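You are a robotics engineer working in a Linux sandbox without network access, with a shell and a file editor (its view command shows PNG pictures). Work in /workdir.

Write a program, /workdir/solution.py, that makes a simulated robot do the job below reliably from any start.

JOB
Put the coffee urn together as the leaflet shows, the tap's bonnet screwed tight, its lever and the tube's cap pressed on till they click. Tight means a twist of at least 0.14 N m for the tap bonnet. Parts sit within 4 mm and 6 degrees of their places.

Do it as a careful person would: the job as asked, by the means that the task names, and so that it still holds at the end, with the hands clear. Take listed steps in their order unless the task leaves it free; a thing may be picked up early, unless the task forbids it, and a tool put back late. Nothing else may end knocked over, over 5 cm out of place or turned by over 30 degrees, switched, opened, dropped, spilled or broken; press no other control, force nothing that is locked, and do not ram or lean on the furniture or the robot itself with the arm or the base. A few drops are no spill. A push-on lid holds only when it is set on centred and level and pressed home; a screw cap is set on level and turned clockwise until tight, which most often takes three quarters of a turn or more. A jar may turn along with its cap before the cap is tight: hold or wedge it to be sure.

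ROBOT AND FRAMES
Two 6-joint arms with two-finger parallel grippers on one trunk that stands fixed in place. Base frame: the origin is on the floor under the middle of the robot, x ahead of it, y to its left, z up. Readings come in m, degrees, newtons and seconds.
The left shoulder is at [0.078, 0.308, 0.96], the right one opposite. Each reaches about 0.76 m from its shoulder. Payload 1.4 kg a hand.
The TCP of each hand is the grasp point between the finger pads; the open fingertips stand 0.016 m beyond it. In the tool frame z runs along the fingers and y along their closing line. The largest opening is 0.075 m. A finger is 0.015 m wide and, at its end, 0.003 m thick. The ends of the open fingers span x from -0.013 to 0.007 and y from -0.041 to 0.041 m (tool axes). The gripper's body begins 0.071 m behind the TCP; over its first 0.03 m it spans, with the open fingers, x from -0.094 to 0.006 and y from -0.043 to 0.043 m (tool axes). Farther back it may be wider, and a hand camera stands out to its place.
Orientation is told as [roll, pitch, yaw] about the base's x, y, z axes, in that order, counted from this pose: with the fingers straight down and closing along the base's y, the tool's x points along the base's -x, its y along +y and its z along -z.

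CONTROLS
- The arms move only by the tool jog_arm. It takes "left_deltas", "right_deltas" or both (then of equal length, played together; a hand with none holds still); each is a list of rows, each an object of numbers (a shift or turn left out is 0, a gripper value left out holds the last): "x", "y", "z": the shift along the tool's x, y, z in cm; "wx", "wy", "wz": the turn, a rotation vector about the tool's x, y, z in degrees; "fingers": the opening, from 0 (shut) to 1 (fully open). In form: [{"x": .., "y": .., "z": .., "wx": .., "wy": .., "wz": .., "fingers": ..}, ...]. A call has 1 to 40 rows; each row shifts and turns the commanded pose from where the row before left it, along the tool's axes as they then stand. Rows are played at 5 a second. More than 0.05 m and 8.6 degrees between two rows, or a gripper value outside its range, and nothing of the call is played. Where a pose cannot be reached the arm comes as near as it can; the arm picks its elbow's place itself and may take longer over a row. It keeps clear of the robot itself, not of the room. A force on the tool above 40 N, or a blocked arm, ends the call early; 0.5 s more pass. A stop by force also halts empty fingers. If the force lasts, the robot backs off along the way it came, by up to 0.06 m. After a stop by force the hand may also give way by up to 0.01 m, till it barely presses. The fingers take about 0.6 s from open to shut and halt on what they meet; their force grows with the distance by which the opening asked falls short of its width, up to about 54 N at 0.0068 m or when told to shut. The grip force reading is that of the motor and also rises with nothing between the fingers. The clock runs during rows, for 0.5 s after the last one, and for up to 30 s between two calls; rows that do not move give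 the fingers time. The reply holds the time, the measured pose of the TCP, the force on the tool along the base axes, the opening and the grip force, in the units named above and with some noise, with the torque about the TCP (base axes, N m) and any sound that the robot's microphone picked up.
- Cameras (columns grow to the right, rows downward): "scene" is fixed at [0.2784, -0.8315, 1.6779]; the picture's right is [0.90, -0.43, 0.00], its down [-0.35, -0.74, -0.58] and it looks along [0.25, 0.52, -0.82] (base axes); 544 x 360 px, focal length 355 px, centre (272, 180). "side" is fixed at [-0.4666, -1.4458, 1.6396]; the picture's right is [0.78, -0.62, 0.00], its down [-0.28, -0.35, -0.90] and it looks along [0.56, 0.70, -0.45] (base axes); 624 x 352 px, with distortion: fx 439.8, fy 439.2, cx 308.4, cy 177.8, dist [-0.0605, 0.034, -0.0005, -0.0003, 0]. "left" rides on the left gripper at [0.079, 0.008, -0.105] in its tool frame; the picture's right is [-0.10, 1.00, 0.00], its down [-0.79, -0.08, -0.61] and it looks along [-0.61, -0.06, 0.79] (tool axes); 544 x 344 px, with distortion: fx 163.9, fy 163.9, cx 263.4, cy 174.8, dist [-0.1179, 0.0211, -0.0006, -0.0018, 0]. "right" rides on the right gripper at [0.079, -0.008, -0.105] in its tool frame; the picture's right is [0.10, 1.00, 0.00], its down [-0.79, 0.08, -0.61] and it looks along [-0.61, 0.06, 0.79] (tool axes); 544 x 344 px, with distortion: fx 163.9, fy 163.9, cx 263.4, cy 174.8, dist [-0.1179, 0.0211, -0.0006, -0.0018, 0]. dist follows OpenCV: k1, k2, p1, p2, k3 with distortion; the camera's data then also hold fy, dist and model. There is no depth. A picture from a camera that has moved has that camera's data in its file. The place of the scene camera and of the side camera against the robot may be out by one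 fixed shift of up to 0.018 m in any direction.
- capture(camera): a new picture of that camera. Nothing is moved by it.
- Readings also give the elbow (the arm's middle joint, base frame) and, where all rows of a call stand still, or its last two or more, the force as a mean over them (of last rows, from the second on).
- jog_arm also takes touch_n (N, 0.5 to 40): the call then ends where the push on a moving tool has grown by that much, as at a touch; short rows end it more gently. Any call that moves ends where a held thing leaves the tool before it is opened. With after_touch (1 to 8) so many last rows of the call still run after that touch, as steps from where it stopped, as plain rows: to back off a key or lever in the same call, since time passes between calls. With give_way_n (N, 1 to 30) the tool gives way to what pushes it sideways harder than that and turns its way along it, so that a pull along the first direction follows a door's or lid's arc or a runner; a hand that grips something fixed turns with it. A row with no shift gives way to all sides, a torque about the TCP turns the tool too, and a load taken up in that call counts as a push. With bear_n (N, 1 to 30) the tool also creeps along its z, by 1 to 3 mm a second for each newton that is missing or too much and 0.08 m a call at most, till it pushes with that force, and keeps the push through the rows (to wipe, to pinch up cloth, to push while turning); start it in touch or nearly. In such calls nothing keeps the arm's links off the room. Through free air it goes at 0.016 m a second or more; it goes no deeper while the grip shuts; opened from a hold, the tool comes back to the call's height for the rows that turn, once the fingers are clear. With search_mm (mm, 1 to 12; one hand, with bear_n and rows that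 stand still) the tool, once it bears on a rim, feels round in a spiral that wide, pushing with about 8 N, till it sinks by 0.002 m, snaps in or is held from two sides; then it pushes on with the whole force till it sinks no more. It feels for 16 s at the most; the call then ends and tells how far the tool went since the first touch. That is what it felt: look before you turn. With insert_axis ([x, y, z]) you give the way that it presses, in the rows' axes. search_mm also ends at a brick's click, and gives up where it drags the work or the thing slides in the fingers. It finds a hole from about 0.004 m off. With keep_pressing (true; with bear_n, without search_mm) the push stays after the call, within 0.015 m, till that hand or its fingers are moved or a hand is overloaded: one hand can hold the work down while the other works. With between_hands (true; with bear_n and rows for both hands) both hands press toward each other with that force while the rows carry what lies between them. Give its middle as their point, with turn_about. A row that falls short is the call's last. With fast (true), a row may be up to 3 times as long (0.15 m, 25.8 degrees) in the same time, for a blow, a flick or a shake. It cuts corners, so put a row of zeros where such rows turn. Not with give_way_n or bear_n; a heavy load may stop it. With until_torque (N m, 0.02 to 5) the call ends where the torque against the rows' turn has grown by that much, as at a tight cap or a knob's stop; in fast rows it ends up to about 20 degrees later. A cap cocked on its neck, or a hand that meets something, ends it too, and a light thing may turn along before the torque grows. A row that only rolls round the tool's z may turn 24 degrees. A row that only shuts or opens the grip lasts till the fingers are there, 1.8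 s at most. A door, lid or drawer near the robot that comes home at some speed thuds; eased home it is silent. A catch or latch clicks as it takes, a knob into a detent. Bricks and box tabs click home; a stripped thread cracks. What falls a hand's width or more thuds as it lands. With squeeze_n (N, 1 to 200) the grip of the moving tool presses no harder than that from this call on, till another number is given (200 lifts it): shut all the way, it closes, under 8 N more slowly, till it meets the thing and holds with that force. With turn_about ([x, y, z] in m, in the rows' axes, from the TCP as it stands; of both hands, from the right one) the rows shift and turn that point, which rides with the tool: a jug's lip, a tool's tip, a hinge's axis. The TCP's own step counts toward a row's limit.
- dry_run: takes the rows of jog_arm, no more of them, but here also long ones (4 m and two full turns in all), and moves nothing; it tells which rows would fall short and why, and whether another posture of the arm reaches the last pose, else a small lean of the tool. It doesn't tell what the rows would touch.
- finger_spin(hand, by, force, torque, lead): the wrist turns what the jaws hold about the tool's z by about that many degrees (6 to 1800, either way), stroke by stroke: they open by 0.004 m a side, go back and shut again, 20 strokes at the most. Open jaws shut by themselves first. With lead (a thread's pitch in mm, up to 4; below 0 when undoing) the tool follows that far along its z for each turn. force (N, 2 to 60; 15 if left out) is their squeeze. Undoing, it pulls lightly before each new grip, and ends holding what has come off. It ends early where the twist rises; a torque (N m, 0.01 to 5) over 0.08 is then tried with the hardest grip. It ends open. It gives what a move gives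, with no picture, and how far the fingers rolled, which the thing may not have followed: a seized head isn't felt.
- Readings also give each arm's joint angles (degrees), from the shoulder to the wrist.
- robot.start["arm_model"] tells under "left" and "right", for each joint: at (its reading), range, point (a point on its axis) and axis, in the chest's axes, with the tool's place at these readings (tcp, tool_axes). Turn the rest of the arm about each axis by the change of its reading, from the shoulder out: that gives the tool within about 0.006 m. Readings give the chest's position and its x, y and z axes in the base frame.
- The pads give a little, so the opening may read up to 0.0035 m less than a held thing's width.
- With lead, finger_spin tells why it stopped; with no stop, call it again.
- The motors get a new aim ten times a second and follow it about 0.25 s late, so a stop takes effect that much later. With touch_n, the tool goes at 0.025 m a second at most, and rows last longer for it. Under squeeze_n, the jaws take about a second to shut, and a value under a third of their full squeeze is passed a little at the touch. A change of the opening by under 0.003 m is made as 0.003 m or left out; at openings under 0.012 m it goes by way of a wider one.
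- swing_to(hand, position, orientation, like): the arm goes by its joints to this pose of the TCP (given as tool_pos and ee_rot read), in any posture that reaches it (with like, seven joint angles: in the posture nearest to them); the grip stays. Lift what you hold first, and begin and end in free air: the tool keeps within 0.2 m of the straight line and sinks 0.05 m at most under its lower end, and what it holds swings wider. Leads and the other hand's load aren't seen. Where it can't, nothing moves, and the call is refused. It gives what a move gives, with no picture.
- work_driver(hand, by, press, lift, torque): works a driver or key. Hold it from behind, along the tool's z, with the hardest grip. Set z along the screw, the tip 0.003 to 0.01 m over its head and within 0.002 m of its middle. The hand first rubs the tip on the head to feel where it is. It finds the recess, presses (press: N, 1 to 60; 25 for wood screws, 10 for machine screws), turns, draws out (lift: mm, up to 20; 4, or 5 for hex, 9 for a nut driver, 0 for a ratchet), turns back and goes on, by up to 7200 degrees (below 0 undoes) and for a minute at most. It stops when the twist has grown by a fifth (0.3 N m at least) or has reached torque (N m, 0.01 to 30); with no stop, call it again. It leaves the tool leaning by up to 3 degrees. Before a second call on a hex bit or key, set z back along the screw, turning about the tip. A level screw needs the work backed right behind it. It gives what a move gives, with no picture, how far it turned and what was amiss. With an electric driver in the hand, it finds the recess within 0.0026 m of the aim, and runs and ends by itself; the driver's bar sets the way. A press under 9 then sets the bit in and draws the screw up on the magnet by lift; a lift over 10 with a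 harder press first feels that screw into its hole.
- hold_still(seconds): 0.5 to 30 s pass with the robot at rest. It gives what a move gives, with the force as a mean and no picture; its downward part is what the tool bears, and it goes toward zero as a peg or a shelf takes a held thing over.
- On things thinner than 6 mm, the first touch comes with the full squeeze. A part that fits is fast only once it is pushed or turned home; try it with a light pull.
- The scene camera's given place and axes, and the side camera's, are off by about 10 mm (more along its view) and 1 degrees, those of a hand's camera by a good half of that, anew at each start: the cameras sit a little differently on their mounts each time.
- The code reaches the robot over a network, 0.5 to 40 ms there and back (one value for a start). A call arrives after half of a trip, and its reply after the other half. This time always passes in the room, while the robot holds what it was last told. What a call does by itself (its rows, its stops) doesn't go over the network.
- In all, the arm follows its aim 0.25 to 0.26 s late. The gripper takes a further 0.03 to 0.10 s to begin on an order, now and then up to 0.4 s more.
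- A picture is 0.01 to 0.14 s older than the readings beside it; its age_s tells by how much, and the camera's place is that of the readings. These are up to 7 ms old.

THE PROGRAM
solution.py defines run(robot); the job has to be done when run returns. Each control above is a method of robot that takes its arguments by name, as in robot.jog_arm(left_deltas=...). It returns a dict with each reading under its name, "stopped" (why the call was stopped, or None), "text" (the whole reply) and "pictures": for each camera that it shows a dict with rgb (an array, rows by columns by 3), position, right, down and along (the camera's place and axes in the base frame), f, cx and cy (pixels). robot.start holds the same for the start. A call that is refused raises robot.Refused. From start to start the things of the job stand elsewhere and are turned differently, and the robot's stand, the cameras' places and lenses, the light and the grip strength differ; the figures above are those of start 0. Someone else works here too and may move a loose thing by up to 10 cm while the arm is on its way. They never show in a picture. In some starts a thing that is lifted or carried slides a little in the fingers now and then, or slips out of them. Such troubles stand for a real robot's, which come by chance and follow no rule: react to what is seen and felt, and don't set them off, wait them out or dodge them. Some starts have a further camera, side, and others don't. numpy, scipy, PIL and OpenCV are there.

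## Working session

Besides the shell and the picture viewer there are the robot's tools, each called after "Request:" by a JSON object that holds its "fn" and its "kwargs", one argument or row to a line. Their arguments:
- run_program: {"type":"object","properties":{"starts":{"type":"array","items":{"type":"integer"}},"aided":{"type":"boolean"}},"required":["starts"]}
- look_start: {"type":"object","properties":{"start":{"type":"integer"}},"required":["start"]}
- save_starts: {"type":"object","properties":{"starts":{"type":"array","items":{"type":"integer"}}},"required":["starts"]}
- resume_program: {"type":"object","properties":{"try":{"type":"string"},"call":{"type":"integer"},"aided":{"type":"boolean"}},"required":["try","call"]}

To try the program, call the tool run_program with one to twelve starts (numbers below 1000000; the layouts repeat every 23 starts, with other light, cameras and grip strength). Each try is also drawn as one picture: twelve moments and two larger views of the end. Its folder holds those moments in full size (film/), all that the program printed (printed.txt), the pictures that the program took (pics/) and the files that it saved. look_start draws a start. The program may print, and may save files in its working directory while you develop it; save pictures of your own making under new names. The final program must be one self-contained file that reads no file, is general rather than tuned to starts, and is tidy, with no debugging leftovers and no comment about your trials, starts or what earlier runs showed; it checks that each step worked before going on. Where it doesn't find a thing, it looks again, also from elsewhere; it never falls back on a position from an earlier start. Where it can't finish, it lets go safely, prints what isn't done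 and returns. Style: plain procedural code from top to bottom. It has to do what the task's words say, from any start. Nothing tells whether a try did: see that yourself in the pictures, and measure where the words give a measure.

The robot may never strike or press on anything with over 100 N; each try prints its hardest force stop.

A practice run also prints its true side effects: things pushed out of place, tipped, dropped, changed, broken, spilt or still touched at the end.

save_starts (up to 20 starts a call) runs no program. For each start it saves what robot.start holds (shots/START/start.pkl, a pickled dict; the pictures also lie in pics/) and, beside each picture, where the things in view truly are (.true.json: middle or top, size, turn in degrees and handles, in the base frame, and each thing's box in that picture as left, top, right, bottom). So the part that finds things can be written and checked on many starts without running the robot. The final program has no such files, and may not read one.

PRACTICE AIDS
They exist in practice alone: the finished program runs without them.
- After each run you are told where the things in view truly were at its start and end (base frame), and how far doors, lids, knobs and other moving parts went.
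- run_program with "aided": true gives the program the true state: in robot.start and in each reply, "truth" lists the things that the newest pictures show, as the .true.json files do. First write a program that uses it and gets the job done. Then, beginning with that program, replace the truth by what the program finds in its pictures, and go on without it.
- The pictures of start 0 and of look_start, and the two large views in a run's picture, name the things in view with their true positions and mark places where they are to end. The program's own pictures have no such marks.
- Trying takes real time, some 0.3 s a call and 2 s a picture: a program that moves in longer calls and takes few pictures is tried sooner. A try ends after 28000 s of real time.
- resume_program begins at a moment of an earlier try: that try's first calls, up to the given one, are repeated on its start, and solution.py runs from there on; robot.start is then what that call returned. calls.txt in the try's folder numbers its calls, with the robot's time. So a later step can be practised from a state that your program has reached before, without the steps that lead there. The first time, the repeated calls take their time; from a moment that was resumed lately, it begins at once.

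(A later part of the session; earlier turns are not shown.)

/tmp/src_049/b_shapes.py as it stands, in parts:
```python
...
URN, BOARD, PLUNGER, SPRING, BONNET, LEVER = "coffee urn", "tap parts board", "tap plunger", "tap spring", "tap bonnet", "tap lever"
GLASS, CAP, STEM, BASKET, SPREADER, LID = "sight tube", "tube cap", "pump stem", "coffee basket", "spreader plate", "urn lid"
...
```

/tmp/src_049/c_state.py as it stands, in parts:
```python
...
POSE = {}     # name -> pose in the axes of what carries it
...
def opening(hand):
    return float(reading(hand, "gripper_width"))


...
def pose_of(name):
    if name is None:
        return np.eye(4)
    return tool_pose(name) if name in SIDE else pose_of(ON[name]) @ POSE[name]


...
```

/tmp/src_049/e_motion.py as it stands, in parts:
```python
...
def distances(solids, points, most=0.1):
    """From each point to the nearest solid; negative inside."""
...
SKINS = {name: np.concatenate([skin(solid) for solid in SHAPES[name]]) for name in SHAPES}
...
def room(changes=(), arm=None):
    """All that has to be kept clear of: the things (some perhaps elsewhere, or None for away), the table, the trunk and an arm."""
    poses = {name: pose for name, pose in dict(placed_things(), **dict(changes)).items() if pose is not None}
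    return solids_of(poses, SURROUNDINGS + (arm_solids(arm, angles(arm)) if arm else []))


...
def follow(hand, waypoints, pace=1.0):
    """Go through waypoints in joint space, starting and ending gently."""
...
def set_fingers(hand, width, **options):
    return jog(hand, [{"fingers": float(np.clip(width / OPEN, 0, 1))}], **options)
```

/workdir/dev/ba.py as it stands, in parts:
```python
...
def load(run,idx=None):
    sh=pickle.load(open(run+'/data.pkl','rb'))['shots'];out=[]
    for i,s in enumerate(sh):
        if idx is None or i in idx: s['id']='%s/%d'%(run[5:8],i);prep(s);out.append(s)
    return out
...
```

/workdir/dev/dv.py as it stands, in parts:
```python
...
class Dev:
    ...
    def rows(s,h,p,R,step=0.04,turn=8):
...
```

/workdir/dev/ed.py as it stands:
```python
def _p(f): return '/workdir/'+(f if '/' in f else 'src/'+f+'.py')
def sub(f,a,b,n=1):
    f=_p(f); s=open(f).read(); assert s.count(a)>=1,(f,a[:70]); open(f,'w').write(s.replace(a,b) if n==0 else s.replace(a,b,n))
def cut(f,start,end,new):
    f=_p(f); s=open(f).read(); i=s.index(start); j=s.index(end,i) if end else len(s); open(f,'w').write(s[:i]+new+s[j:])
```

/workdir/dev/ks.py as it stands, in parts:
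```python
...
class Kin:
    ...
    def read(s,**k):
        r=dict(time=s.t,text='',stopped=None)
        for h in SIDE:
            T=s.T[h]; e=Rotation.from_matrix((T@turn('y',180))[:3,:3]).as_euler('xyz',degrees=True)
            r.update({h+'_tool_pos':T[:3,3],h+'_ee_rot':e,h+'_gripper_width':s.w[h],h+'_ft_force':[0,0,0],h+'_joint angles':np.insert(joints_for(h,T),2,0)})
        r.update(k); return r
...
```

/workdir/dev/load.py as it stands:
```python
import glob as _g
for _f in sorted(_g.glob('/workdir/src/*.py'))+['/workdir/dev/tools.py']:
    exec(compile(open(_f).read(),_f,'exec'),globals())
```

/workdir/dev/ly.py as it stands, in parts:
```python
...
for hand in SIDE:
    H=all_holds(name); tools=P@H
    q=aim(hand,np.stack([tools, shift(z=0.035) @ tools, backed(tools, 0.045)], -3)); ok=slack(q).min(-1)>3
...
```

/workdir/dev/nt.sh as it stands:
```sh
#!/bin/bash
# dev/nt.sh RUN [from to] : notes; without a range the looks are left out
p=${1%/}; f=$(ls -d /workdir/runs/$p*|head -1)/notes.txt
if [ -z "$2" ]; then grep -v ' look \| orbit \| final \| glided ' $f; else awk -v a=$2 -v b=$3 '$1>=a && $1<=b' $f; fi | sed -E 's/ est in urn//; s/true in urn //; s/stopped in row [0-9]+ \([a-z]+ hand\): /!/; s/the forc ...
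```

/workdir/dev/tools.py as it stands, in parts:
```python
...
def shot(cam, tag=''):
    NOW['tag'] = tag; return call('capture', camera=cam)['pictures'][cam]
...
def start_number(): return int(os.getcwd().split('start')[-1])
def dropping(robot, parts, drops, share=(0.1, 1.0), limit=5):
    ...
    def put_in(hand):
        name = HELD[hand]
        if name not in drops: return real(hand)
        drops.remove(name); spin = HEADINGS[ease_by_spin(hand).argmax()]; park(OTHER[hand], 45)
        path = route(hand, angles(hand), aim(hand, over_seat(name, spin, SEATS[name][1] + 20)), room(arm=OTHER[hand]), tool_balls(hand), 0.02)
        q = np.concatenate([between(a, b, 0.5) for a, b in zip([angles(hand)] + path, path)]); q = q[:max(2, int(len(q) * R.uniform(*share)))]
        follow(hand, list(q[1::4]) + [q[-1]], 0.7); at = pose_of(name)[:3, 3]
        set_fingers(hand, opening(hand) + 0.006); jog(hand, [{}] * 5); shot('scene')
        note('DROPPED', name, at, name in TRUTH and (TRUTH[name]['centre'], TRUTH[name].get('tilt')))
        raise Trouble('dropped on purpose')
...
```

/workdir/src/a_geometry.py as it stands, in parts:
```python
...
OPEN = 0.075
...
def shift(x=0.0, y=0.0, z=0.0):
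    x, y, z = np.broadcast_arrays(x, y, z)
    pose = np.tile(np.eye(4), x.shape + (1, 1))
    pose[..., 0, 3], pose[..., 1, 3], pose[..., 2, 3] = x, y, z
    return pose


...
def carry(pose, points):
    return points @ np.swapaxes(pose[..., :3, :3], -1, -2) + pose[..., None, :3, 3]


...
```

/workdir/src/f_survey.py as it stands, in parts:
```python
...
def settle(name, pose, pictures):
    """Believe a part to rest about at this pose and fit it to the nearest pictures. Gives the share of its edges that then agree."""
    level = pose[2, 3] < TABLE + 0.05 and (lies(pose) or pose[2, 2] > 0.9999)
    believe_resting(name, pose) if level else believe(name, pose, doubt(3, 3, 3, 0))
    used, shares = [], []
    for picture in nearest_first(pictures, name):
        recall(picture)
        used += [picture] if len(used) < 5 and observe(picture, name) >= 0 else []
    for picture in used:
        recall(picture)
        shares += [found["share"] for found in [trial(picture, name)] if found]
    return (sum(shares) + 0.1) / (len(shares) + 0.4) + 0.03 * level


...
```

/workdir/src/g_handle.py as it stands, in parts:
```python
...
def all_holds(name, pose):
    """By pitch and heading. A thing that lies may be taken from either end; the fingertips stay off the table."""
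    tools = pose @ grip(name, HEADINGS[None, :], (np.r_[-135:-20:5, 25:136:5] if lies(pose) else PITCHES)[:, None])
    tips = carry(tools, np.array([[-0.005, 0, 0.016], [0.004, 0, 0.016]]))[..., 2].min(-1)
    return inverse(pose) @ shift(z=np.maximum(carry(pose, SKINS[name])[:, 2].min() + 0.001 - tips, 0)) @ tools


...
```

```bash
cd /workdir && cat > /tmp/e1.py <<'E'
exec(open('/workdir/dev/ed.py').read())
sub('f_survey','''Gives the share of its edges that then agree."""
    level''','''Gives the share of its edges that then agree,
    and none if it would be inside another thing."""
    level''')
sub('f_survey','''    return (sum(shares) + 0.1) / (len(shares) + 0.4) + 0.03 * level''','''    if level and distances(room({name: None}), carry(shift(z=0.005) @ POSE[name], SKINS[name])).min() < -0.004:
        return 0.0
    return (sum(shares) + 0.1) / (len(shares) + 0.4) + 0.03 * level''')
sub('dev/tools.py','''        follow(hand, list(q[1::4]) + [q[-1]], 0.7); at = pose_of(name)[:3, 3]
        set_fingers(hand, opening(hand) + 0.006); jog(hand, [{}] * 5); shot('scene')''','''        global jog
        real_jog = jog
        def jog(h, rows, **k):
            rows[max(0, len(rows) - 5)]['fingers'] = (opening(hand) + 0.006) / OPEN; return real_jog(h, rows, **k)
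        follow(hand, list(q[1::4]) + [q[-1]], 0.7); at = pose_of(name)[:3, 3]; jog = real_jog
        jog(hand, [{}] * 5); shot('scene')''')
E
python3 /tmp/e1.py; cat > solution.py <<'E'
exec(open('/workdir/dev/load.py').read())
def run(robot):
    k = start_number() % 3
    parts = [[PLUNGER, SPRING, BONNET, LEVER], [GLASS, CAP, STEM], [STEM, BASKET, SPREADER, LID]][k]
    dropping(robot, parts, [PLUNGER, LEVER] if k == 0 else parts, (0.05, 0.45), 6)
E
```

```text
(no output)
```

Request:
{"fn": "run_program", "kwargs": {
  "starts": [18,30,7,28,31,34,5,41,35],
  "aided": true
}}

```text
start 18: the program ran to its end; ended at 1085 s after 766 calls; force stops 0; side effects: none; picture: runs/050_start18/film.png
truly, at the start (base frame, m): coffee urn middle [0.599, 0.055, 0.87], turned -97.0 degrees; tap plunger middle [0.401, 0.397, 0.789], turned -92.0 degrees; tap spring middle [0.399, 0.342, 0.77], turned -92.0 degrees; sight tube middle [0.394, 0.227, 0.831], turned -92.0 degrees; pump stem middle [0.605, -0.381, 0.835], turned 54.0 degrees; coffee basket middle [0.625, -0.209, 0.775], turned 30.0 degrees; spreader plate middle [0.429, -0.224, 0.748], turned 177.0 degrees; urn lid middle [0.709, 0.364, 0.764], turned 26.0 degrees; tap bonnet middle [0.496, 0.377, 0.749], turned -167.0 degrees; tap lever middle [0.396, 0.284, 0.788], turned -92.0 degrees; tube cap middle [0.391, -0.045, 0.752], turned -22.0 degrees; tap parts board middle [0.397, 0.312, 0.756], turned -92.0 degrees
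truly, at the end (base frame, m): coffee urn middle [0.598, 0.054, 0.87], turned -99.0 degrees; tap plunger middle [0.465, 0.38, 0.749], turned 17.0 degrees; sight tube middle [0.394, 0.227, 0.831], turned -92.0 degrees; pump stem middle [0.605, -0.381, 0.835], turned 54.0 degrees; coffee basket middle [0.625, -0.209, 0.775], turned 30.0 degrees; spreader plate middle [0.429, -0.224, 0.748], turned 177.0 degrees; urn lid middle [0.709, 0.364, 0.764], turned 26.0 degrees; tap bonnet middle [0.477, 0.072, 0.851], turned 178.0 degrees; tap lever middle [0.516, 0.26, 0.749], turned -175.0 degrees; tube cap middle [0.391, -0.045, 0.752], turned -22.0 degrees; tap parts board middle [0.397, 0.312, 0.756], turned -92.0 degrees
Setback: dropped on purpose
Setback: the tap plunger has slipped out of the left hand
Setback: the tap plunger cannot be taken so that it goes in
Setback: the tap plunger cannot be taken so that it goes in
Setback: the tap plunger cannot be taken so that it goes in
Setback: the tap plunger cannot be taken so that it goes in
Setback: dropped on purpose
Setback: the tap lever has slipped out of the left hand
Setback: the tap lever did not go in
Setback: the tap lever did not go in
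Setback: the tap lever did not go in
Setback: the tap lever did not go in
The urn is put together.

start 30: the program ran to its end; ended at 1983 s after 1241 calls; force stops 0; side effects: none; picture: runs/050_start30/film.png
truly, at the start (base frame, m): coffee urn middle [0.607, 0.006, 0.87], turned -87.0 degrees; tap plunger middle [0.405, 0.434, 0.789], turned -73.0 degrees; tap spring middle [0.421, 0.381, 0.77], turned -73.0 degrees; sight tube middle [0.454, 0.271, 0.831], turned -73.0 degrees; pump stem middle [0.516, -0.211, 0.835], turned 54.0 degrees; coffee basket middle [0.701, -0.264, 0.775], turned 140.0 degrees; spreader plate middle [0.556, -0.468, 0.748], turned 170.0 degrees; urn lid middle [0.63, 0.411, 0.764], turned -125.0 degrees; tap bonnet middle [0.534, 0.202, 0.749], turned 54.0 degrees; tap lever middle [0.438, 0.326, 0.788], turned -73.0 degrees; tube cap middle [0.399, 0.066, 0.752], turned -163.0 degrees; tap parts board middle [0.43, 0.352, 0.756], turned -73.0 degrees
truly, at the end (base frame, m): coffee urn middle [0.557, -0.004, 0.87], turned -94.0 degrees; tap plunger middle [0.445, 0.414, 0.762], turned -140.0 degrees; sight tube middle [0.455, 0.271, 0.831], turned -73.0 degrees; pump stem middle [0.516, -0.211, 0.835], turned 54.0 degrees; coffee basket middle [0.701, -0.264, 0.775], turned 140.0 degrees; spreader plate middle [0.556, -0.468, 0.748], turned 170.0 degrees; urn lid middle [0.63, 0.411, 0.764], turned -125.0 degrees; tap bonnet middle [0.435, 0.004, 0.851], turned 99.0 degrees; tap lever middle [0.487, 0.159, 0.749], turned -30.0 degrees; tube cap middle [0.399, 0.066, 0.752], turned -163.0 degrees; tap parts board middle [0.43, 0.352, 0.756], turned -73.0 degrees
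Setback: dropped on purpose
Setback: the tap plunger has slipped out of the left hand
Setback: the tap plunger is not found
Setback: the tap plunger is not where it was
Setback: the tap plunger is not where it was
Setback: the tap plunger is not where it was
Setback: the tap bonnet is not where it was
Setback: dropped on purpose
Setback: the tap lever has slipped out of the left hand
Setback: the tap lever is not where it was
Setback: the tap lever did not go in
Setback: the tap lever did not go in
Setback: the tap lever did not go in
The urn is put together.

start 7: the program ran to its end; ended at 1271 s after 683 calls; force stops 0; side effects: none; picture: runs/050_start7/film.png
truly, at the start (base frame, m): coffee urn middle [0.607, 0.006, 0.87], turned -87.0 degrees; tap plunger middle [0.405, 0.434, 0.789], turned -73.0 degrees; tap spring middle [0.421, 0.381, 0.77], turned -73.0 degrees; sight tube middle [0.454, 0.271, 0.831], turned -73.0 degrees; pump stem middle [0.516, -0.211, 0.835], turned 54.0 degrees; coffee basket middle [0.701, -0.264, 0.775], turned 140.0 degrees; spreader plate middle [0.556, -0.468, 0.748], turned 170.0 degrees; urn lid middle [0.63, 0.411, 0.764], turned -125.0 degrees; tap bonnet middle [0.534, 0.202, 0.749], turned 54.0 degrees; tap lever middle [0.438, 0.326, 0.788], turned -73.0 degrees; tube cap middle [0.399, 0.066, 0.752], turned -163.0 degrees; tap parts board middle [0.43, 0.352, 0.756], turned -73.0 degrees
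truly, at the end (base frame, m): coffee urn middle [0.558, -0.08, 0.87], turned 178.0 degrees; tap plunger middle [0.405, 0.434, 0.789], turned -73.0 degrees; sight tube middle [0.459, -0.047, 0.91], turned -88.0 degrees; pump stem middle [0.402, -0.288, 0.755], turned 30.0 degrees; coffee basket middle [0.657, -0.343, 0.775], turned 101.0 degrees; spreader plate middle [0.556, -0.468, 0.748], turned 170.0 degrees; urn lid middle [0.63, 0.411, 0.764], turned -125.0 degrees; tap bonnet middle [0.534, 0.203, 0.749], turned 54.0 degrees; tap lever middle [0.438, 0.325, 0.788], turned -73.0 degrees; tube cap middle [0.459, -0.047, 0.99], turned -159.0 degrees; tap parts board middle [0.43, 0.352, 0.756], turned -73.0 degrees
Setback: dropped on purpose
Setback: the sight tube has slipped out of the right hand
Setback: dropped on purpose
Setback: the tube cap has slipped out of the right hand
Setback: dropped on purpose
Setback: the pump stem has slipped out of the right hand
Setback: the pump stem is not found
Setback: the pump stem is not where it was
Setback: the pump stem is not where it was
Setback: the pump stem is not where it was
The urn is put together.

start 28: the program ran to its end; ended at 777 s after 392 calls; force stops 0; side effects: none; picture: runs/050_start28/film.png
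truly, at the start (base frame, m): coffee urn middle [0.665, 0.141, 0.87], turned 178.0 degrees; tap plunger middle [0.343, 0.416, 0.789], turned -86.0 degrees; tap spring middle [0.347, 0.361, 0.77], turned -86.0 degrees; sight tube middle [0.356, 0.246, 0.831], turned -86.0 degrees; pump stem middle [0.42, 0.14, 0.835], turned -131.0 degrees; coffee basket middle [0.597, -0.119, 0.775], turned 180.0 degrees; spreader plate middle [0.532, -0.34, 0.748], turned -81.0 degrees; urn lid middle [0.625, 0.467, 0.764], turned 94.0 degrees; tap bonnet middle [0.43, 0.251, 0.749], turned 78.0 degrees; tap lever middle [0.352, 0.303, 0.788], turned -86.0 degrees; tube cap middle [0.381, 0.0, 0.752], turned 27.0 degrees; tap parts board middle [0.35, 0.331, 0.756], turned -86.0 degrees
truly, at the end (base frame, m): coffee urn middle [0.618, 0.132, 0.87], turned 175.0 degrees; tap plunger middle [0.343, 0.416, 0.789], turned -86.0 degrees; tap spring middle [0.347, 0.361, 0.77], turned -86.0 degrees; sight tube middle [0.528, 0.419, 0.746], turned -178.0 degrees; pump stem middle [0.613, 0.089, 0.885], turned -91.0 degrees; coffee basket middle [0.597, -0.119, 0.775], turned 180.0 degrees; spreader plate middle [0.532, -0.34, 0.748], turned -81.0 degrees; urn lid middle [0.625, 0.467, 0.764], turned 94.0 degrees; tap bonnet middle [0.421, 0.461, 0.749], turned 5.0 degrees; tap lever middle [0.352, 0.303, 0.788], turned -86.0 degrees; tube cap middle [0.521, 0.168, 0.99], turned 57.0 degrees; tap parts board middle [0.349, 0.331, 0.756], turned -86.0 degrees
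Setback: dropped on purpose
Setback: the sight tube has slipped out of the left hand
Setback: the sight tube cannot be taken so that it goes in
Setback: the sight tube cannot be taken so that it goes in
Setback: the sight tube cannot be taken so that it goes in
Setback: the sight tube cannot be taken so that it goes in
Setback: dropped on purpose
Setback: the tube cap has slipped out of the left hand
Setback: dropped on purpose
Setback: the pump stem has slipped out of the left hand
Setback: the pump stem is not found
The urn is put together.

start 31: the program ran to its end; ended at 1287 s after 679 calls; force stops 0; side effects: none; picture: runs/050_start31/film.png
truly, at the start (base frame, m): coffee urn middle [0.627, 0.124, 0.87], turned -177.0 degrees; tap plunger middle [0.36, 0.349, 0.789], turned -96.0 degrees; tap spring middle [0.354, 0.295, 0.77], turned -96.0 degrees; sight tube middle [0.341, 0.18, 0.831], turned -96.0 degrees; pump stem middle [0.487, -0.181, 0.835], turned 147.0 degrees; coffee basket middle [0.655, -0.182, 0.775], turned 114.0 degrees; spreader plate middle [0.461, -0.361, 0.748], turned 154.0 degrees; urn lid middle [0.606, 0.44, 0.764], turned 52.0 degrees; tap bonnet middle [0.43, 0.358, 0.749], turned 92.0 degrees; tap lever middle [0.348, 0.237, 0.788], turned -96.0 degrees; tube cap middle [0.404, 0.088, 0.752], turned -82.0 degrees; tap parts board middle [0.351, 0.265, 0.756], turned -96.0 degrees
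truly, at the end (base frame, m): coffee urn middle [0.626, 0.125, 0.87], turned -177.0 degrees; tap plunger middle [0.36, 0.349, 0.789], turned -96.0 degrees; sight tube middle [0.525, 0.148, 0.91], turned -62.0 degrees; pump stem middle [0.628, -0.117, 0.806], turned 91.0 degrees; coffee basket middle [0.657, -0.183, 0.775], turned 114.0 degrees; spreader plate middle [0.461, -0.361, 0.748], turned 154.0 degrees; urn lid middle [0.606, 0.44, 0.764], turned 52.0 degrees; tap bonnet middle [0.43, 0.358, 0.749], turned 92.0 degrees; tap lever middle [0.348, 0.237, 0.788], turned -96.0 degrees; tube cap middle [0.526, 0.148, 0.99], turned -94.0 degrees; tap parts board middle [0.351, 0.265, 0.756], turned -96.0 degrees
Setback: dropped on purpose
Setback: the sight tube has slipped out of the left hand
Setback: the left arm was stopped: stopped in row 4 (left hand): the held thing left the tool; the commanded pose is now the measured one
Setback: the sight tube has slipped out of the left hand
Setback: dropped on purpose
Setback: the tube cap has slipped out of the left hand
Setback: dropped on purpose
Setback: the pump stem has slipped out of the left hand
Setback: the pump stem is not found
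Setback: the pump stem is not found
Setback: the pump stem is not found
Setback: the pump stem is not found
The urn is put together.

start 34: the program ran to its end; ended at 1669 s after 843 calls; force stops 0; side effects: none; picture: runs/050_start34/film.png
truly, at the start (base frame, m): coffee urn middle [0.664, -0.116, 0.87], turned -91.0 degrees; tap plunger middle [0.407, 0.284, 0.789], turned -55.0 degrees; tap spring middle [0.439, 0.239, 0.77], turned -55.0 degrees; sight tube middle [0.505, 0.145, 0.831], turned -55.0 degrees; pump stem middle [0.433, -0.268, 0.835], turned 22.0 degrees; coffee basket middle [0.676, -0.358, 0.775], turned -76.0 degrees; spreader plate middle [0.53, -0.596, 0.748], turned -168.0 degrees; urn lid middle [0.782, 0.186, 0.764], turned 118.0 degrees; tap bonnet middle [0.457, -0.077, 0.749], turned -73.0 degrees; tap lever middle [0.473, 0.191, 0.788], turned -55.0 degrees; tube cap middle [0.525, -0.451, 0.752], turned 10.0 degrees; tap parts board middle [0.456, 0.214, 0.756], turned -55.0 degrees
truly, at the end (base frame, m): coffee urn middle [0.582, -0.126, 0.87], turned -74.0 degrees; tap plunger middle [0.407, 0.284, 0.789], turned -55.0 degrees; tap spring middle [0.439, 0.239, 0.77], turned -55.0 degrees; sight tube middle [0.494, 0.146, 0.831], turned -55.0 degrees; pump stem middle [0.571, -0.29, 0.79], turned 55.0 degrees; coffee basket middle [0.677, -0.359, 0.775], turned -77.0 degrees; spreader plate middle [0.53, -0.596, 0.748], turned -168.0 degrees; urn lid middle [0.782, 0.186, 0.764], turned 118.0 degrees; tap bonnet middle [0.457, -0.077, 0.749], turned -73.0 degrees; tap lever middle [0.472, 0.191, 0.788], turned -55.0 degrees; tube cap middle [0.582, -0.229, 0.99], turned -2.0 degrees
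Setback: dropped on purpose
Setback: the sight tube has slipped out of the right hand
Setback: the sight tube is not found
Setback: the sight tube is not found
Setback: the sight tube is not found
Setback: the sight tube is not found
Setback: dropped on purpose
Setback: the tube cap has slipped out of the right hand
Setback: dropped on purpose
Setback: the pump stem has slipped out of the right hand
Setback: the pump stem is not found
Setback: the pump stem is not found
Setback: the pump stem is not found
Setback: the pump stem is not found
The urn is put together.

start 5: the program ran to its end; ended at 689 s after 421 calls; force stops 0; side effects: none; picture: runs/050_start5/film.png
truly, at the start (base frame, m): coffee urn middle [0.665, 0.141, 0.87], turned 178.0 degrees; tap plunger middle [0.343, 0.416, 0.789], turned -86.0 degrees; tap spring middle [0.347, 0.361, 0.77], turned -86.0 degrees; sight tube middle [0.356, 0.246, 0.831], turned -86.0 degrees; pump stem middle [0.42, 0.14, 0.835], turned -131.0 degrees; coffee basket middle [0.597, -0.119, 0.775], turned 180.0 degrees; spreader plate middle [0.532, -0.34, 0.748], turned -81.0 degrees; urn lid middle [0.625, 0.467, 0.764], turned 94.0 degrees; tap bonnet middle [0.43, 0.251, 0.749], turned 78.0 degrees; tap lever middle [0.352, 0.303, 0.788], turned -86.0 degrees; tube cap middle [0.381, 0.0, 0.752], turned 27.0 degrees; tap parts board middle [0.35, 0.331, 0.756], turned -86.0 degrees
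truly, at the end (base frame, m): coffee urn middle [0.61, 0.158, 0.87], turned 154.0 degrees; tap plunger middle [0.343, 0.416, 0.789], turned -86.0 degrees; tap spring middle [0.347, 0.361, 0.77], turned -86.0 degrees; sight tube middle [0.356, 0.246, 0.831], turned -86.0 degrees; pump stem middle [0.59, 0.12, 0.885], turned 177.0 degrees; coffee basket middle [0.591, 0.119, 0.937], turned -131.0 degrees; spreader plate middle [0.592, 0.119, 0.972], turned -49.0 degrees; urn lid middle [0.592, 0.12, 1.015], turned 29.0 degrees; tap bonnet middle [0.43, 0.251, 0.749], turned 78.0 degrees; tap lever middle [0.352, 0.303, 0.788], turned -86.0 degrees; tube cap middle [0.381, 0.0, 0.752], turned 27.0 degrees; tap parts board middle [0.35, 0.331, 0.756], turned -86.0 degrees
Setback: dropped on purpose
Setback: the pump stem has slipped out of the left hand
Setback: dropped on purpose
Setback: the coffee basket has slipped out of the left hand
Setback: dropped on purpose
Setback: the spreader plate has slipped out of the left hand
Setback: dropped on purpose
Setback: the urn lid has slipped out of the left hand
The urn is put together.

start 41: the program ran to its end; ended at 598 s after 370 calls; force stops 0; side effects: urn lid was dropped, not set down; urn basket was dropped, not set down; urn stem was dropped, not set down; picture: runs/050_start41/film.png
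truly, at the start (base frame, m): coffee urn middle [0.599, 0.055, 0.87], turned -97.0 degrees; tap plunger middle [0.401, 0.397, 0.789], turned -92.0 degrees; tap spring middle [0.399, 0.342, 0.77], turned -92.0 degrees; sight tube middle [0.394, 0.227, 0.831], turned -92.0 degrees; pump stem middle [0.605, -0.381, 0.835], turned 54.0 degrees; coffee basket middle [0.625, -0.209, 0.775], turned 30.0 degrees; spreader plate middle [0.429, -0.224, 0.748], turned 177.0 degrees; urn lid middle [0.709, 0.365, 0.764], turned 26.0 degrees; tap bonnet middle [0.496, 0.377, 0.749], turned -167.0 degrees; tap lever middle [0.396, 0.284, 0.788], turned -92.0 degrees; tube cap middle [0.391, -0.045, 0.752], turned -22.0 degrees; tap parts board middle [0.397, 0.312, 0.756], turned -92.0 degrees
truly, at the end (base frame, m): coffee urn middle [0.482, 0.048, 0.87], turned -85.0 degrees; tap plunger middle [0.401, 0.397, 0.789], turned -92.0 degrees; tap spring middle [0.399, 0.342, 0.77], turned -92.0 degrees; sight tube middle [0.394, 0.227, 0.831], turned -92.0 degrees; pump stem middle [0.526, 0.052, 0.885], turned 35.0 degrees; coffee basket middle [0.526, 0.052, 0.937], turned 31.0 degrees; spreader plate middle [0.527, 0.052, 0.972], turned -129.0 degrees; urn lid middle [0.524, 0.053, 1.015], turned -9.0 degrees; tap bonnet middle [0.496, 0.377, 0.749], turned -167.0 degrees; tap lever middle [0.396, 0.284, 0.788], turned -92.0 degrees; tube cap middle [0.391, -0.045, 0.752], turned -22.0 degrees; tap parts board middle [0.397, 0.312, 0.756], turned -92.0 degrees
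Setback: dropped on purpose
Setback: the pump stem has slipped out of the right hand
Setback: dropped on purpose
Setback: the coffee basket has slipped out of the right hand
Setback: dropped on purpose
Setback: the spreader plate has slipped out of the left hand
Setback: dropped on purpose
Setback: the urn lid has slipped out of the left hand
The urn is put together.

start 35: the program ran to its end; ended at 964 s after 557 calls; force stops 0; side effects: urn spreader was dropped, not set down; urn stem was dropped, not set down; urn basket was dropped, not set down; urn lid was dropped, not set down; picture: runs/050_start35/film.png
truly, at the start (base frame, m): coffee urn middle [0.709, 0.136, 0.87], turned -48.0 degrees; tap plunger middle [0.445, 0.339, 0.789], turned -82.0 degrees; tap spring middle [0.453, 0.285, 0.77], turned -82.0 degrees; sight tube middle [0.468, 0.171, 0.831], turned -82.0 degrees; pump stem middle [0.481, -0.019, 0.835], turned -73.0 degrees; coffee basket middle [0.693, -0.202, 0.775], turned -100.0 degrees; spreader plate middle [0.516, -0.301, 0.748], turned -161.0 degrees; urn lid middle [0.715, 0.537, 0.764], turned -178.0 degrees; tap bonnet middle [0.484, 0.498, 0.749], turned 107.0 degrees; tap lever middle [0.46, 0.227, 0.788], turned -82.0 degrees; tube cap middle [0.463, -0.148, 0.752], turned -161.0 degrees; tap parts board middle [0.457, 0.255, 0.756], turned -82.0 degrees
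truly, at the end (base frame, m): coffee urn middle [0.493, -0.045, 0.87], turned -59.0 degrees; tap plunger middle [0.445, 0.339, 0.789], turned -82.0 degrees; tap spring middle [0.453, 0.285, 0.77], turned -82.0 degrees; sight tube middle [0.468, 0.171, 0.831], turned -82.0 degrees; pump stem middle [0.808, -0.295, 0.757], turned -78.0 degrees; coffee basket middle [0.529, -0.025, 0.837], turned -68.0 degrees; spreader plate middle [0.53, -0.026, 0.872], turned -125.0 degrees; urn lid middle [0.53, -0.023, 1.015], turned 129.0 degrees; tap bonnet middle [0.484, 0.498, 0.749], turned 107.0 degrees; tap lever middle [0.46, 0.227, 0.788], turned -82.0 degrees; tube cap middle [0.463, -0.148, 0.752], turned -161.0 degrees
Setback: dropped on purpose
Setback: the pump stem has slipped out of the right hand
Setback: the pump stem cannot be taken so that it goes in
Setback: the pump stem cannot be taken so that it goes in
Setback: the pump stem cannot be taken so that it goes in
Setback: the pump stem cannot be taken so that it goes in
Setback: dropped on purpose
Setback: the coffee basket has slipped out of the right hand
Setback: dropped on purpose
Setback: the spreader plate has slipped out of the right hand
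Setback: dropped on purpose
Setback: the urn lid has slipped out of the left hand
The urn is put together.
```

```bash
cd /workdir && for s in 7 31 34; do echo "== $s"; grep -h 'RECOVER pump\|DROPPED pump\|RECOVER sight' runs/050_start$s/notes.txt | sed "s/pump //; s/RECOVER //; s/, '[^]]*\]/]/" | awk 'NR<=7' | cut -c1-170; done; python3 - <<'E'
s=open('/workdir/dev/ly.py').read().replace('all_holds(name)','all_holds(name,P)'); open('/workdir/dev/ly.py','w').write(s)
E
n=$(grep -m1 'cannot be' runs/050_start28/notes.txt | cut -d' ' -f1); python3 dev/ly.py 050_start28 $n GLASS | sed "s/'[a-z]*': 100,\? \?//g" | cut -c1-150;  n=$(grep -m1 'cannot be' runs/050_start18/notes.txt | cut -d' ' -f1); python3 dev/ly.py 050_start18 $n PLUNGER | sed "s/'[a-z]*': 100,\? \?//g" | cut -c1-150; cat src/d_vision2.py | cut -c1-190
```

```text
== 7
104 201s sight tube True 0.88(0.488 0.106 0.746 t90 b-103) others ['0.90(0.488 0.107 0.746 t90 b-103)'] true ([0.486, 0.102, 0.746], 90, 167.0) 55s
395 648s DROPPED stem [ 0.632 -0.251  1.01 ] ([0.402, -0.288, 0.755], 98)
427 704s stem False  others ['0.61(0.353 -0.220 0.757 t97 b90)'] true ([0.402, -0.288, 0.755], 98, 30.0) 34s
455 767s stem False  others ['0.54(0.384 -0.263 0.757 t97 b-47)'] true ([0.402, -0.288, 0.755], 98, 30.0) 44s
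483 827s stem False  others ['0.57(0.412 -0.285 0.757 t97 b132)'] true ([0.402, -0.288, 0.755], 98, 30.0) 47s
513 888s stem True 0.61(0.405 -0.287 0.757 t97 b128) others ['0.63(0.406 -0.287 0.757 t97 b128)'] true ([0.402, -0.288, 0.755], 98, 30.0) 34s
558 985s stem False  others ['0.62(0.410 -0.294 0.757 t97 b129)'] true ([0.402, -0.288, 0.755], 98, 30.0) 69s
== 31
69 141s sight tube True 0.91(0.289 0.110 0.746 t90 b31) others ['0.93(0.285 0.110 0.746 t90 b30)'] true ([0.3, 0.107, 0.746], 90, -60.0) 53s
189 345s sight tube True 0.97(0.490 0.285 0.746 t90 b-78) others ['0.97(0.491 0.284 0.746 t90 b-78)'] true ([0.499, 0.282, 0.746], 90, 12.0) 43s
340 582s DROPPED stem [ 0.5654 -0.0748  0.9979] ([0.628, -0.117, 0.806], 63)
367 626s stem False  others ['0.44(0.635 -0.086 0.757 t97 b176)'] true ([0.628, -0.117, 0.806], 63, 91.0) 20s
395 687s stem False  others ['0.37(0.608 -0.089 0.757 t97 b169)'] true ([0.628, -0.117, 0.806], 63, 91.0) 60s
418 736s stem False  others ['0.42(0.616 -0.139 0.757 t97 b-35)'] true ([0.628, -0.117, 0.806], 63, 91.0) 31s
449 798s stem False  others ['0.42(0.593 -0.110 0.757 t97 b126)'] true ([0.628, -0.117, 0.806], 63, 91.0) 45s
== 34
106 202s sight tube False  others ['0.45(0.334 0.245 0.746 t90 b-88)'] true ([0.494, 0.146, 0.831], 8, -55.0) 57s
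136 264s sight tube False  others ['0.49(0.329 0.344 0.746 t90 b-89)'] true ([0.494, 0.146, 0.831], 8, -55.0) 58s
165 324s sight tube False  others ['0.50(0.335 0.274 0.746 t90 b-89)'] true ([0.494, 0.146, 0.831], 8, -55.0) 54s
198 385s sight tube False  others ['0.46(0.335 0.193 0.746 t90 b-87)'] true ([0.494, 0.146, 0.831], 8, -55.0) 33s
226 448s sight tube False  others ['0.50(0.492 0.146 0.849 t0 b167)'] true ([0.494, 0.146, 0.831], 8, -55.0) 54s
255 508s sight tube False  others ['0.47(0.327 0.243 0.746 t90 b-88)'] true ([0.494, 0.146, 0.831], 8, -55.0) 57s
285 570s sight tube False  others ['0.44(0.492 0.147 0.849 t0 b-102)'] true ([0.494, 0.146, 0.831], 8, -55.0) 36s
[0.5731 0.176  0.746 ] axis [-1.      0.0012 -0.0005] lowest -0.00011856641048735295 true [0.483, 0.179, 0.746] 90
gap to others {'urn': 2, 'board': 40, 'bonnet': 47, 'stem': 7, }
left reach 221 table only 12 with part 12 all 0 {'both': -1.03, 'taking': -1.0, 'putting': 1.99}
right reach 192 table only 4 with part 4 all 0 {'both': -1.16, 'taking': -1.0, 'putting': 1.87}
[0.4599 0.4066 0.7529] axis [ 0.2345 -0.9595 -0.1565] lowest 3.0891605254379506e-05 true [0.465, 0.38, 0.749] 100
gap to others {'board': 26, 'spring': 65, 'lever': 73, 'bonnet': 4, }
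left reach 309 table only 31 with part 31 all 0 {'both': -0.9, 'taking': -1.0, 'putting': 2.0}
right reach 0 table only 0 with part 0 all 0 {'both': -0.91, 'taking': -1.0, 'putting': 1.99}


# ---------------------------------------------------------------- finding and following the things

SEEN, ABSENT = 0.55, 0.33   # shares of a thing's edges that agree with a picture


def recall(picture):
    """Let the filter's arms stand as they did when the picture was taken."""
    for hand in SIDE:
        set_angles(hand, picture["angles"][hand])


def trial(picture, name, solids=None, move=0.0):
    """Fit a thing where the filter expects it; it may also have made a move of this covariance."""
    expected, matrix = relative(picture["camera"], name)
    return fit(picture, name, expected, matrix @ NOW["doubt"] @ matrix.T + move, solids)


def observe(picture, name, solids=None, moves=()):
    """Correct the filter by a thing in a picture. Gives the share of its edges that agree, and nan if it is out of sight.
    Each move is a covariance and the merit below which it is tried; the thing has made it if that fits much better."""
    def merit(fitted):
        return fitted["share"] - 0.012 * fitted["surprise"]

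    found, made = trial(picture, name, solids), None
    if found is None or name == URN and found["count"] < 60:
        return np.nan
    for move, below in moves:
        other = trial(picture, name, solids, move) if merit(found) < below else None
        if other and other["count"] > 0.7 * found["count"] and merit(other) > max(0.58, merit(found) + 0.08):
            found, made = other, move
    if found["share"] < SEEN or found["surprise"] > 25:
        return min(found["share"], 0.9 * SEEN)
    if made is not None:
        add_doubt(name, made)
    weight = np.linalg.solve(found["weight"] @ doubt(0.2, 0.2, 0.1, 0.1) + np.eye(6), found["weight"])
    correct(picture["camera"], name, found["pose"], weight, found["ahead"])
    return found["share"]


def unexplained(picture, but=()):
    """The picture with the arms and the known things blanked out."""
    clear, back = picture["clear"].copy(), inverse(pose_of(picture["camera"]))
    solids = [(pose_of(other), solid) for other in SHAPES if sure(other) and other not in but for solid in SHAPES[other]]
    solids += [(np.eye(4), solid) for hand in SIDE if ON[picture["camera"]] != hand for solid in arm_solids(hand, angles(hand))]
    for pose, solid in solids:
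        blank(picture, clear, carry(back @ pose, skin(solid)), 1)
    return dict(picture, clear=clear)


def likeness(picture, solids, poses, step):
    """For each pose in the room: the share of the edges that agree with the picture, and the share that is in view."""
    seen, result = (inverse(pose_of(picture["camera"])) @ poses).astype(np.float32), np.zeros((2, len(poses)))
    samples = edge_samples(solids, 0.006)
    middle = carry(seen, samples["place"].mean(0)[None])[:, 0]
    chosen = np.flatnonzero(colours(np.ones_like(picture["clear"]), project(picture, middle)) > 0)
    for count, share in ((14, 1.0), (70, 0.08)):
        few = {key: value[np.linspace(0, len(value) - 1, count).astype(int)] for key, value in samples.items()}
        chosen = chosen[np.argsort(-result[0, chosen])[:int(share * len(chosen)) + 300]]
        result[0] = 0
        for part in np.array_split(chosen, len(chosen) // 2000 + 1) if len(chosen) else ():
            reach = np.clip(0.7 * step * picture["f"] / length(middle[part]), 1.6, 5)[:, None, None]
            scores, shows, faces = edge_scores(picture, few, seen[part], reach)
            result[:, part] = np.array([(scores * shows).sum(1), shows.sum(1)]) / (faces.sum(1) + 1)
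    return result


def seek(name, pictures, solids, step, yaws, blur):
    """The few poses in reach at which the solids, standing upright, agree best with the pictures."""
    grid = np.stack(np.meshgrid(np.arange(-0.1, 1.0, step), np.arange(-1.05, 1.05, step), yaws, indexing="ij"), -1)
    near = np.min([length(grid[..., :2] - shoulder(hand)[:2]) for hand in SIDE], 0)
    free = (near > 0.15) & (near < (0.95 if name == LEAFLET else 0.85))
    poses = standing(*grid[free].T)
    agree, view, sharp = np.zeros((3,) + free.shape)
    for picture in pictures:
        recall(picture)
        maps = np.zeros((2,) + free.shape)
        maps[:, free] = likeness(unexplained(picture), solids, poses, step)
        size = 2 * int(round(blur / step)) + 1
        agree, view, sharp = agree + maximum_filter(maps[0], (size, size, 1)), view + maps[1], sharp + maps[0]
    merit = ((0.8 * agree + 0.2 * sharp) / (view + 1.5))[free]
    best, least = [], max(0.2, 0.7 * merit.max())
    while merit.max() > least and len(best) < 4:
        best.append(poses[merit.argmax()])
        merit[length(poses[:, :2, 3] - best[-1][:2, 3]) < 0.04] = 0
    return best
```

```bash
cd /workdir && cat dev/shots.py | cut -c1-200; python3 dev/shots.py 050_start7 "498:525" STEM 60 5 2.5 2>&1 | tail -2; W=150 dev/nt.sh 050_start7 514 530 | head -5
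```

```text
# python3 dev/shots.py RUN "a:b" name half cols scale : crops round a thing's true place
import sys,glob,pickle
exec(open('/workdir/dev/load.py').read())
run=sorted(glob.glob('/workdir/runs/'+sys.argv[1]+'*'))[0];d=pickle.load(open(run+'/data.pkl','rb'))
base=len(open(run+'/calls.txt').read().strip().split('\n'))-len(d['log'])
want=set(eval('np.r_[%s]'%sys.argv[2]).tolist());name=eval(sys.argv[3]);h=int(sys.argv[4]);ims=[];L=[]
for s in d['shots']:
    if s['n']+base in want:
        u=project(s,carry(inverse(camera_place(s)),np.array([s['truth'][name]['centre']])))[0].astype(int)
        if not(0<u[0]<s['rgb'].shape[1] and 0<u[1]<s['rgb'].shape[0]): continue
        im=np.pad(((s['rgb']/255.)**.75*255).astype(np.uint8),((h,h),(h,h),(0,0)))[u[1]:u[1]+2*h,u[0]:u[0]+2*h]
        ims.append(im if s['cam']=='scene' else im[::-1,::-1].copy());L.append('%d %s'%(s['n']+base,s['cam']))
mont(ims,'/workdir/pics/a.png',int(sys.argv[5]),float(sys.argv[6]),L)
516 896s look right stem 0.63/132/1 urn 0.79/140/4 board 1.00/12/0 tube 0.80/35/2 bonnet 1.00/20/0 plate 1.00/19/0 
518 898s look right !stem 0.53/137/2 !urn 0.55/124/1 
518 898s TROUBLE the  stem is not where it was ['fetch', 'take', 'approach', 'expect', 'lose'] ['F [0.9, 0.8, 1.1] w 13.6 ', 'F [0.0, 1.2, 0.2] w 25.8
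521 906s look left urn 0.82/247/0 board 1.00/69/0 plunger 0.73/26/0 spring 1.00/14/0 lever 0.91/23/0 tube 0.97/31/0 bonnet 1.00/20/0 cap 0.58/19/1 pla
522 906s look right urn 0.83/252/0 board 1.00/33/1 !plunger 0.50/8/0 spring 0.86/14/0 lever 1.00/24/0 tube 1.00/35/0 bonnet 1.00/15/0 cap 1.00/20/0 ba
```

View /workdir/pics/a.png

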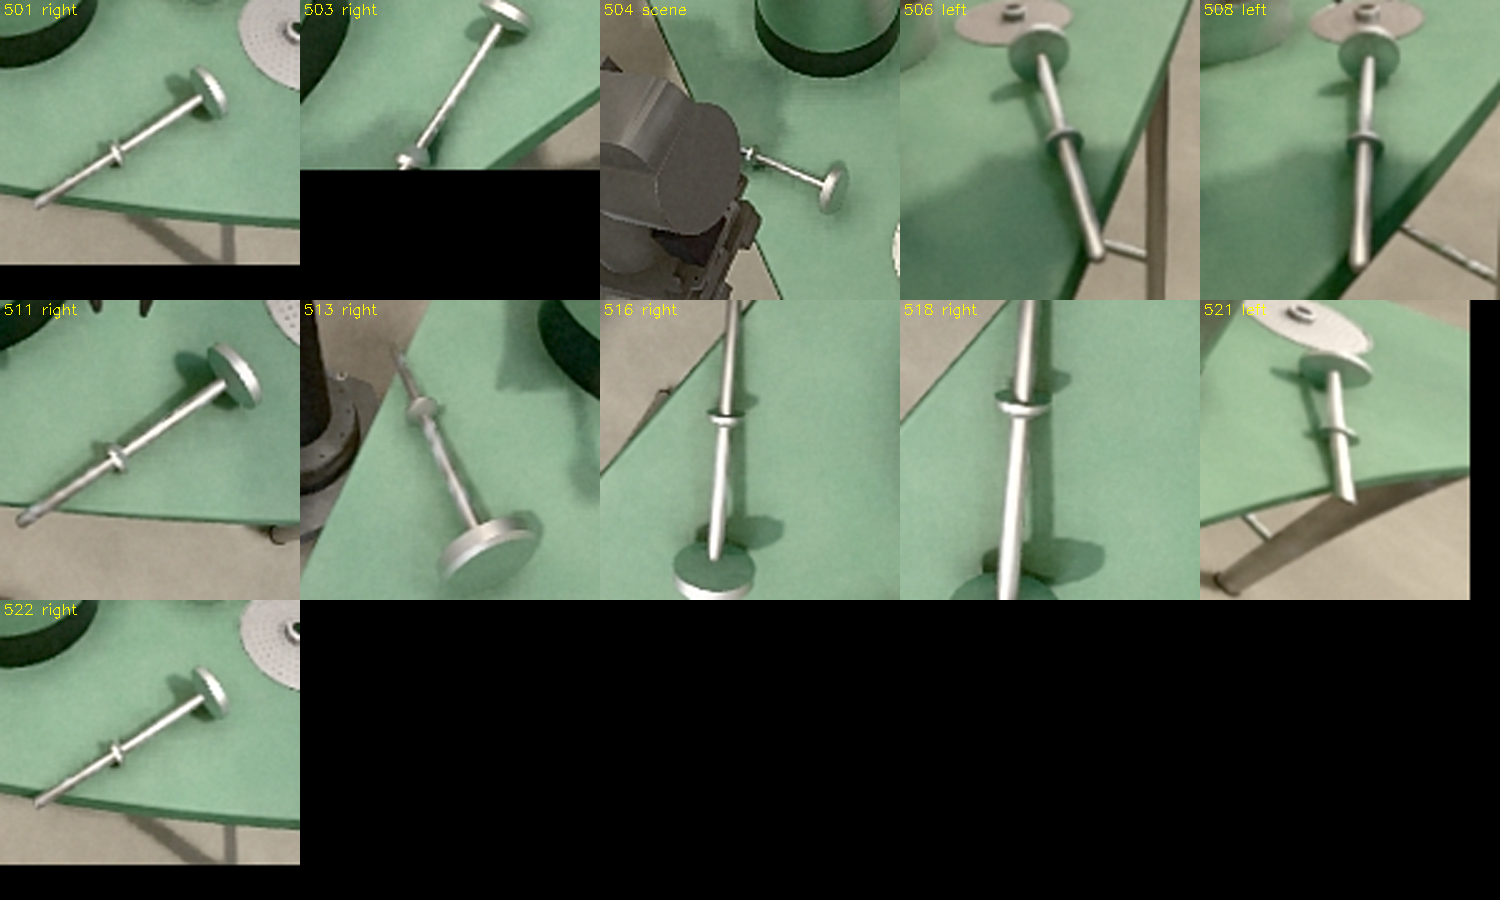

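```bash
cd /workdir && sed -n '/^def edge_samples/,/^def outline/p;/^def edge_scores/,/^def hidden/p' src/d_vision.py | cut -c1-170 | head -80; grep -n 'SHAPES\[name\]' src/d_vision.py | cut -c1-220
```

```text
def edge_samples(solids, spacing):
    """Points on the edges of solids. Each has a place, a direction and the normals of the two faces that meet there.
    A point on a round side has the axis as its place, and a radius: it goes round with the eye."""
    rows, (ex, ey, ez) = [], np.eye(3)

    def add(solid, cue, place, along, first, second, outward, rule, radius=0.0):
        place = np.atleast_2d(place)
        vectors = [np.broadcast_to(v, place.shape) @ solid["at"][:3, :3].T for v in (along, first, second, outward)]
        rows.append([carry(solid["at"], place)] + vectors + [np.full(len(place), v) for v in (cue, rule, radius)])

    def spread(half):
        count = int(np.clip(2 * half / spacing, 2, 40))
        return ((np.arange(count) + 0.5) / count * 2 - 1)[:, None] * half

    def ring(r):
        around = np.linspace(0, 2 * np.pi, int(np.clip(2 * np.pi * r / spacing, 10, 90)), endpoint=False)[:, None]
        return np.cos(around) * ex + np.sin(around) * ey

    for solid in solids:
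        hx, hy, hz, radius, bore = solid["size"]
        for kind, cue in solid["edges"].items():
            rule, end = {"lip": "always", "hole": "always", "collar": "facing"}.get(kind, "contour"), -ez if kind == "bottom" else ez
            if radius < 1 and kind == "sides":
                for side in (-1, 1):
                    add(solid, cue, spread(hz) * ez, ez, ex, ex, 0 * ez, "always", side * radius)
            elif radius < 1 and kind == "bead":
                for side in (-1, 1):
                    add(solid, cue, (radius - hz) * ring(radius), np.cross(ez, ring(radius)), ex, ex, 0 * ez, "always", side * hz)
            elif radius < 1 and kind == "band":
                for side in (-1, 1):
                    out = ring(2 * radius)
                    add(solid, cue, radius * out + side * hz * ez, np.cross(ez, out), out, out, side * ez, "facing")
            elif radius < 1:
                r = bore if kind == "hole" else radius
                out = ring(r)
                add(solid, cue, r * out + hz * end, np.cross(ez, out), out, end, {"always": out, "facing": ez}.get(rule, out + end), rule)
            else:
                for out, along, a, b in ((ex, ey, hx, hy), (ey, -ex, hy, hx), (-ex, -ey, hx, hy), (-ey, ex, hy, hx)):
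                    if kind == "sides":
                        add(solid, cue, a * out + b * along + spread(hz) * ez, ez, out, along, out + along, rule)
                    else:
                        add(solid, cue, a * out + spread(b) * along + hz * end, along, out, end, out + end * (rule == "contour"), rule)
    return dict(zip(("place", "along", "first", "second", "outward", "cue", "rule", "radius"), map(np.concatenate, zip(*rows))))


def finger_edges(width):
    """The inner and outer edges of the fingertips and their ends, in the tool's axes."""
    lines = [((-6, 0, 10), (-34, 0, -29), (-1, -1, 0), 12), ((5, 4, 13), (6, 7.9, -10), (1, 1, 0), 10), ((4.8, 0.8, 16), (4.8, 2.2, 16), (0, 0, 1), 3)]
    rows = []
    for a, b, outward, count in lines:
        for side in (-1, 1):
            place = (np.linspace(a, b, count) + [0, 500 * width, 0]) * [1, side, 1] / 1000
            along, out = np.tile(unit(place[-1] - place[0]), (count, 1)), np.tile(np.multiply(outward, [1.0, side, 1]), (count, 1))
            rows.append([place, along, out, out, out] + [np.full(count, v) for v in (DARK, "always", 0.0)])
    return dict(zip(("place", "along", "first", "second", "outward", "cue", "rule", "radius"), map(np.concatenate, zip(*rows))))


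def outline(samples, poses):
def edge_scores(picture, samples, poses, reach):
    """For each pose and edge point, -0.5 to 1 for how well an edge within reach (pixels) agrees; whether it is in the
    clear part of the picture; and whether it faces the camera."""
    places, outward, faces = outline(samples, poses)
    poses = poses.astype(np.float32)
    points = carry(poses, places)
    across = outward @ np.swapaxes(poses[..., :3, :3], -1, -2) * (length(points)[..., None] * np.float32(reach / picture["f"]))
    pixels = project(picture, points - across), project(picture, points + across)
    inner, outer = (colours(picture["soft" if np.mean(reach) > 2 else "fine"], p) for p in pixels)
    shows = faces & (colours(picture["clear"], pixels[0]) > 250) & (colours(picture["clear"], pixels[1]) > 250)
    return np.clip(contrast(outer - inner, (inner + outer).mean(-1) / 2, samples["cue"]) / 0.22, -0.5, 1), shows, faces


def hidden(solids, eye, points):
209:        solids = solids or SHAPES[name]
```

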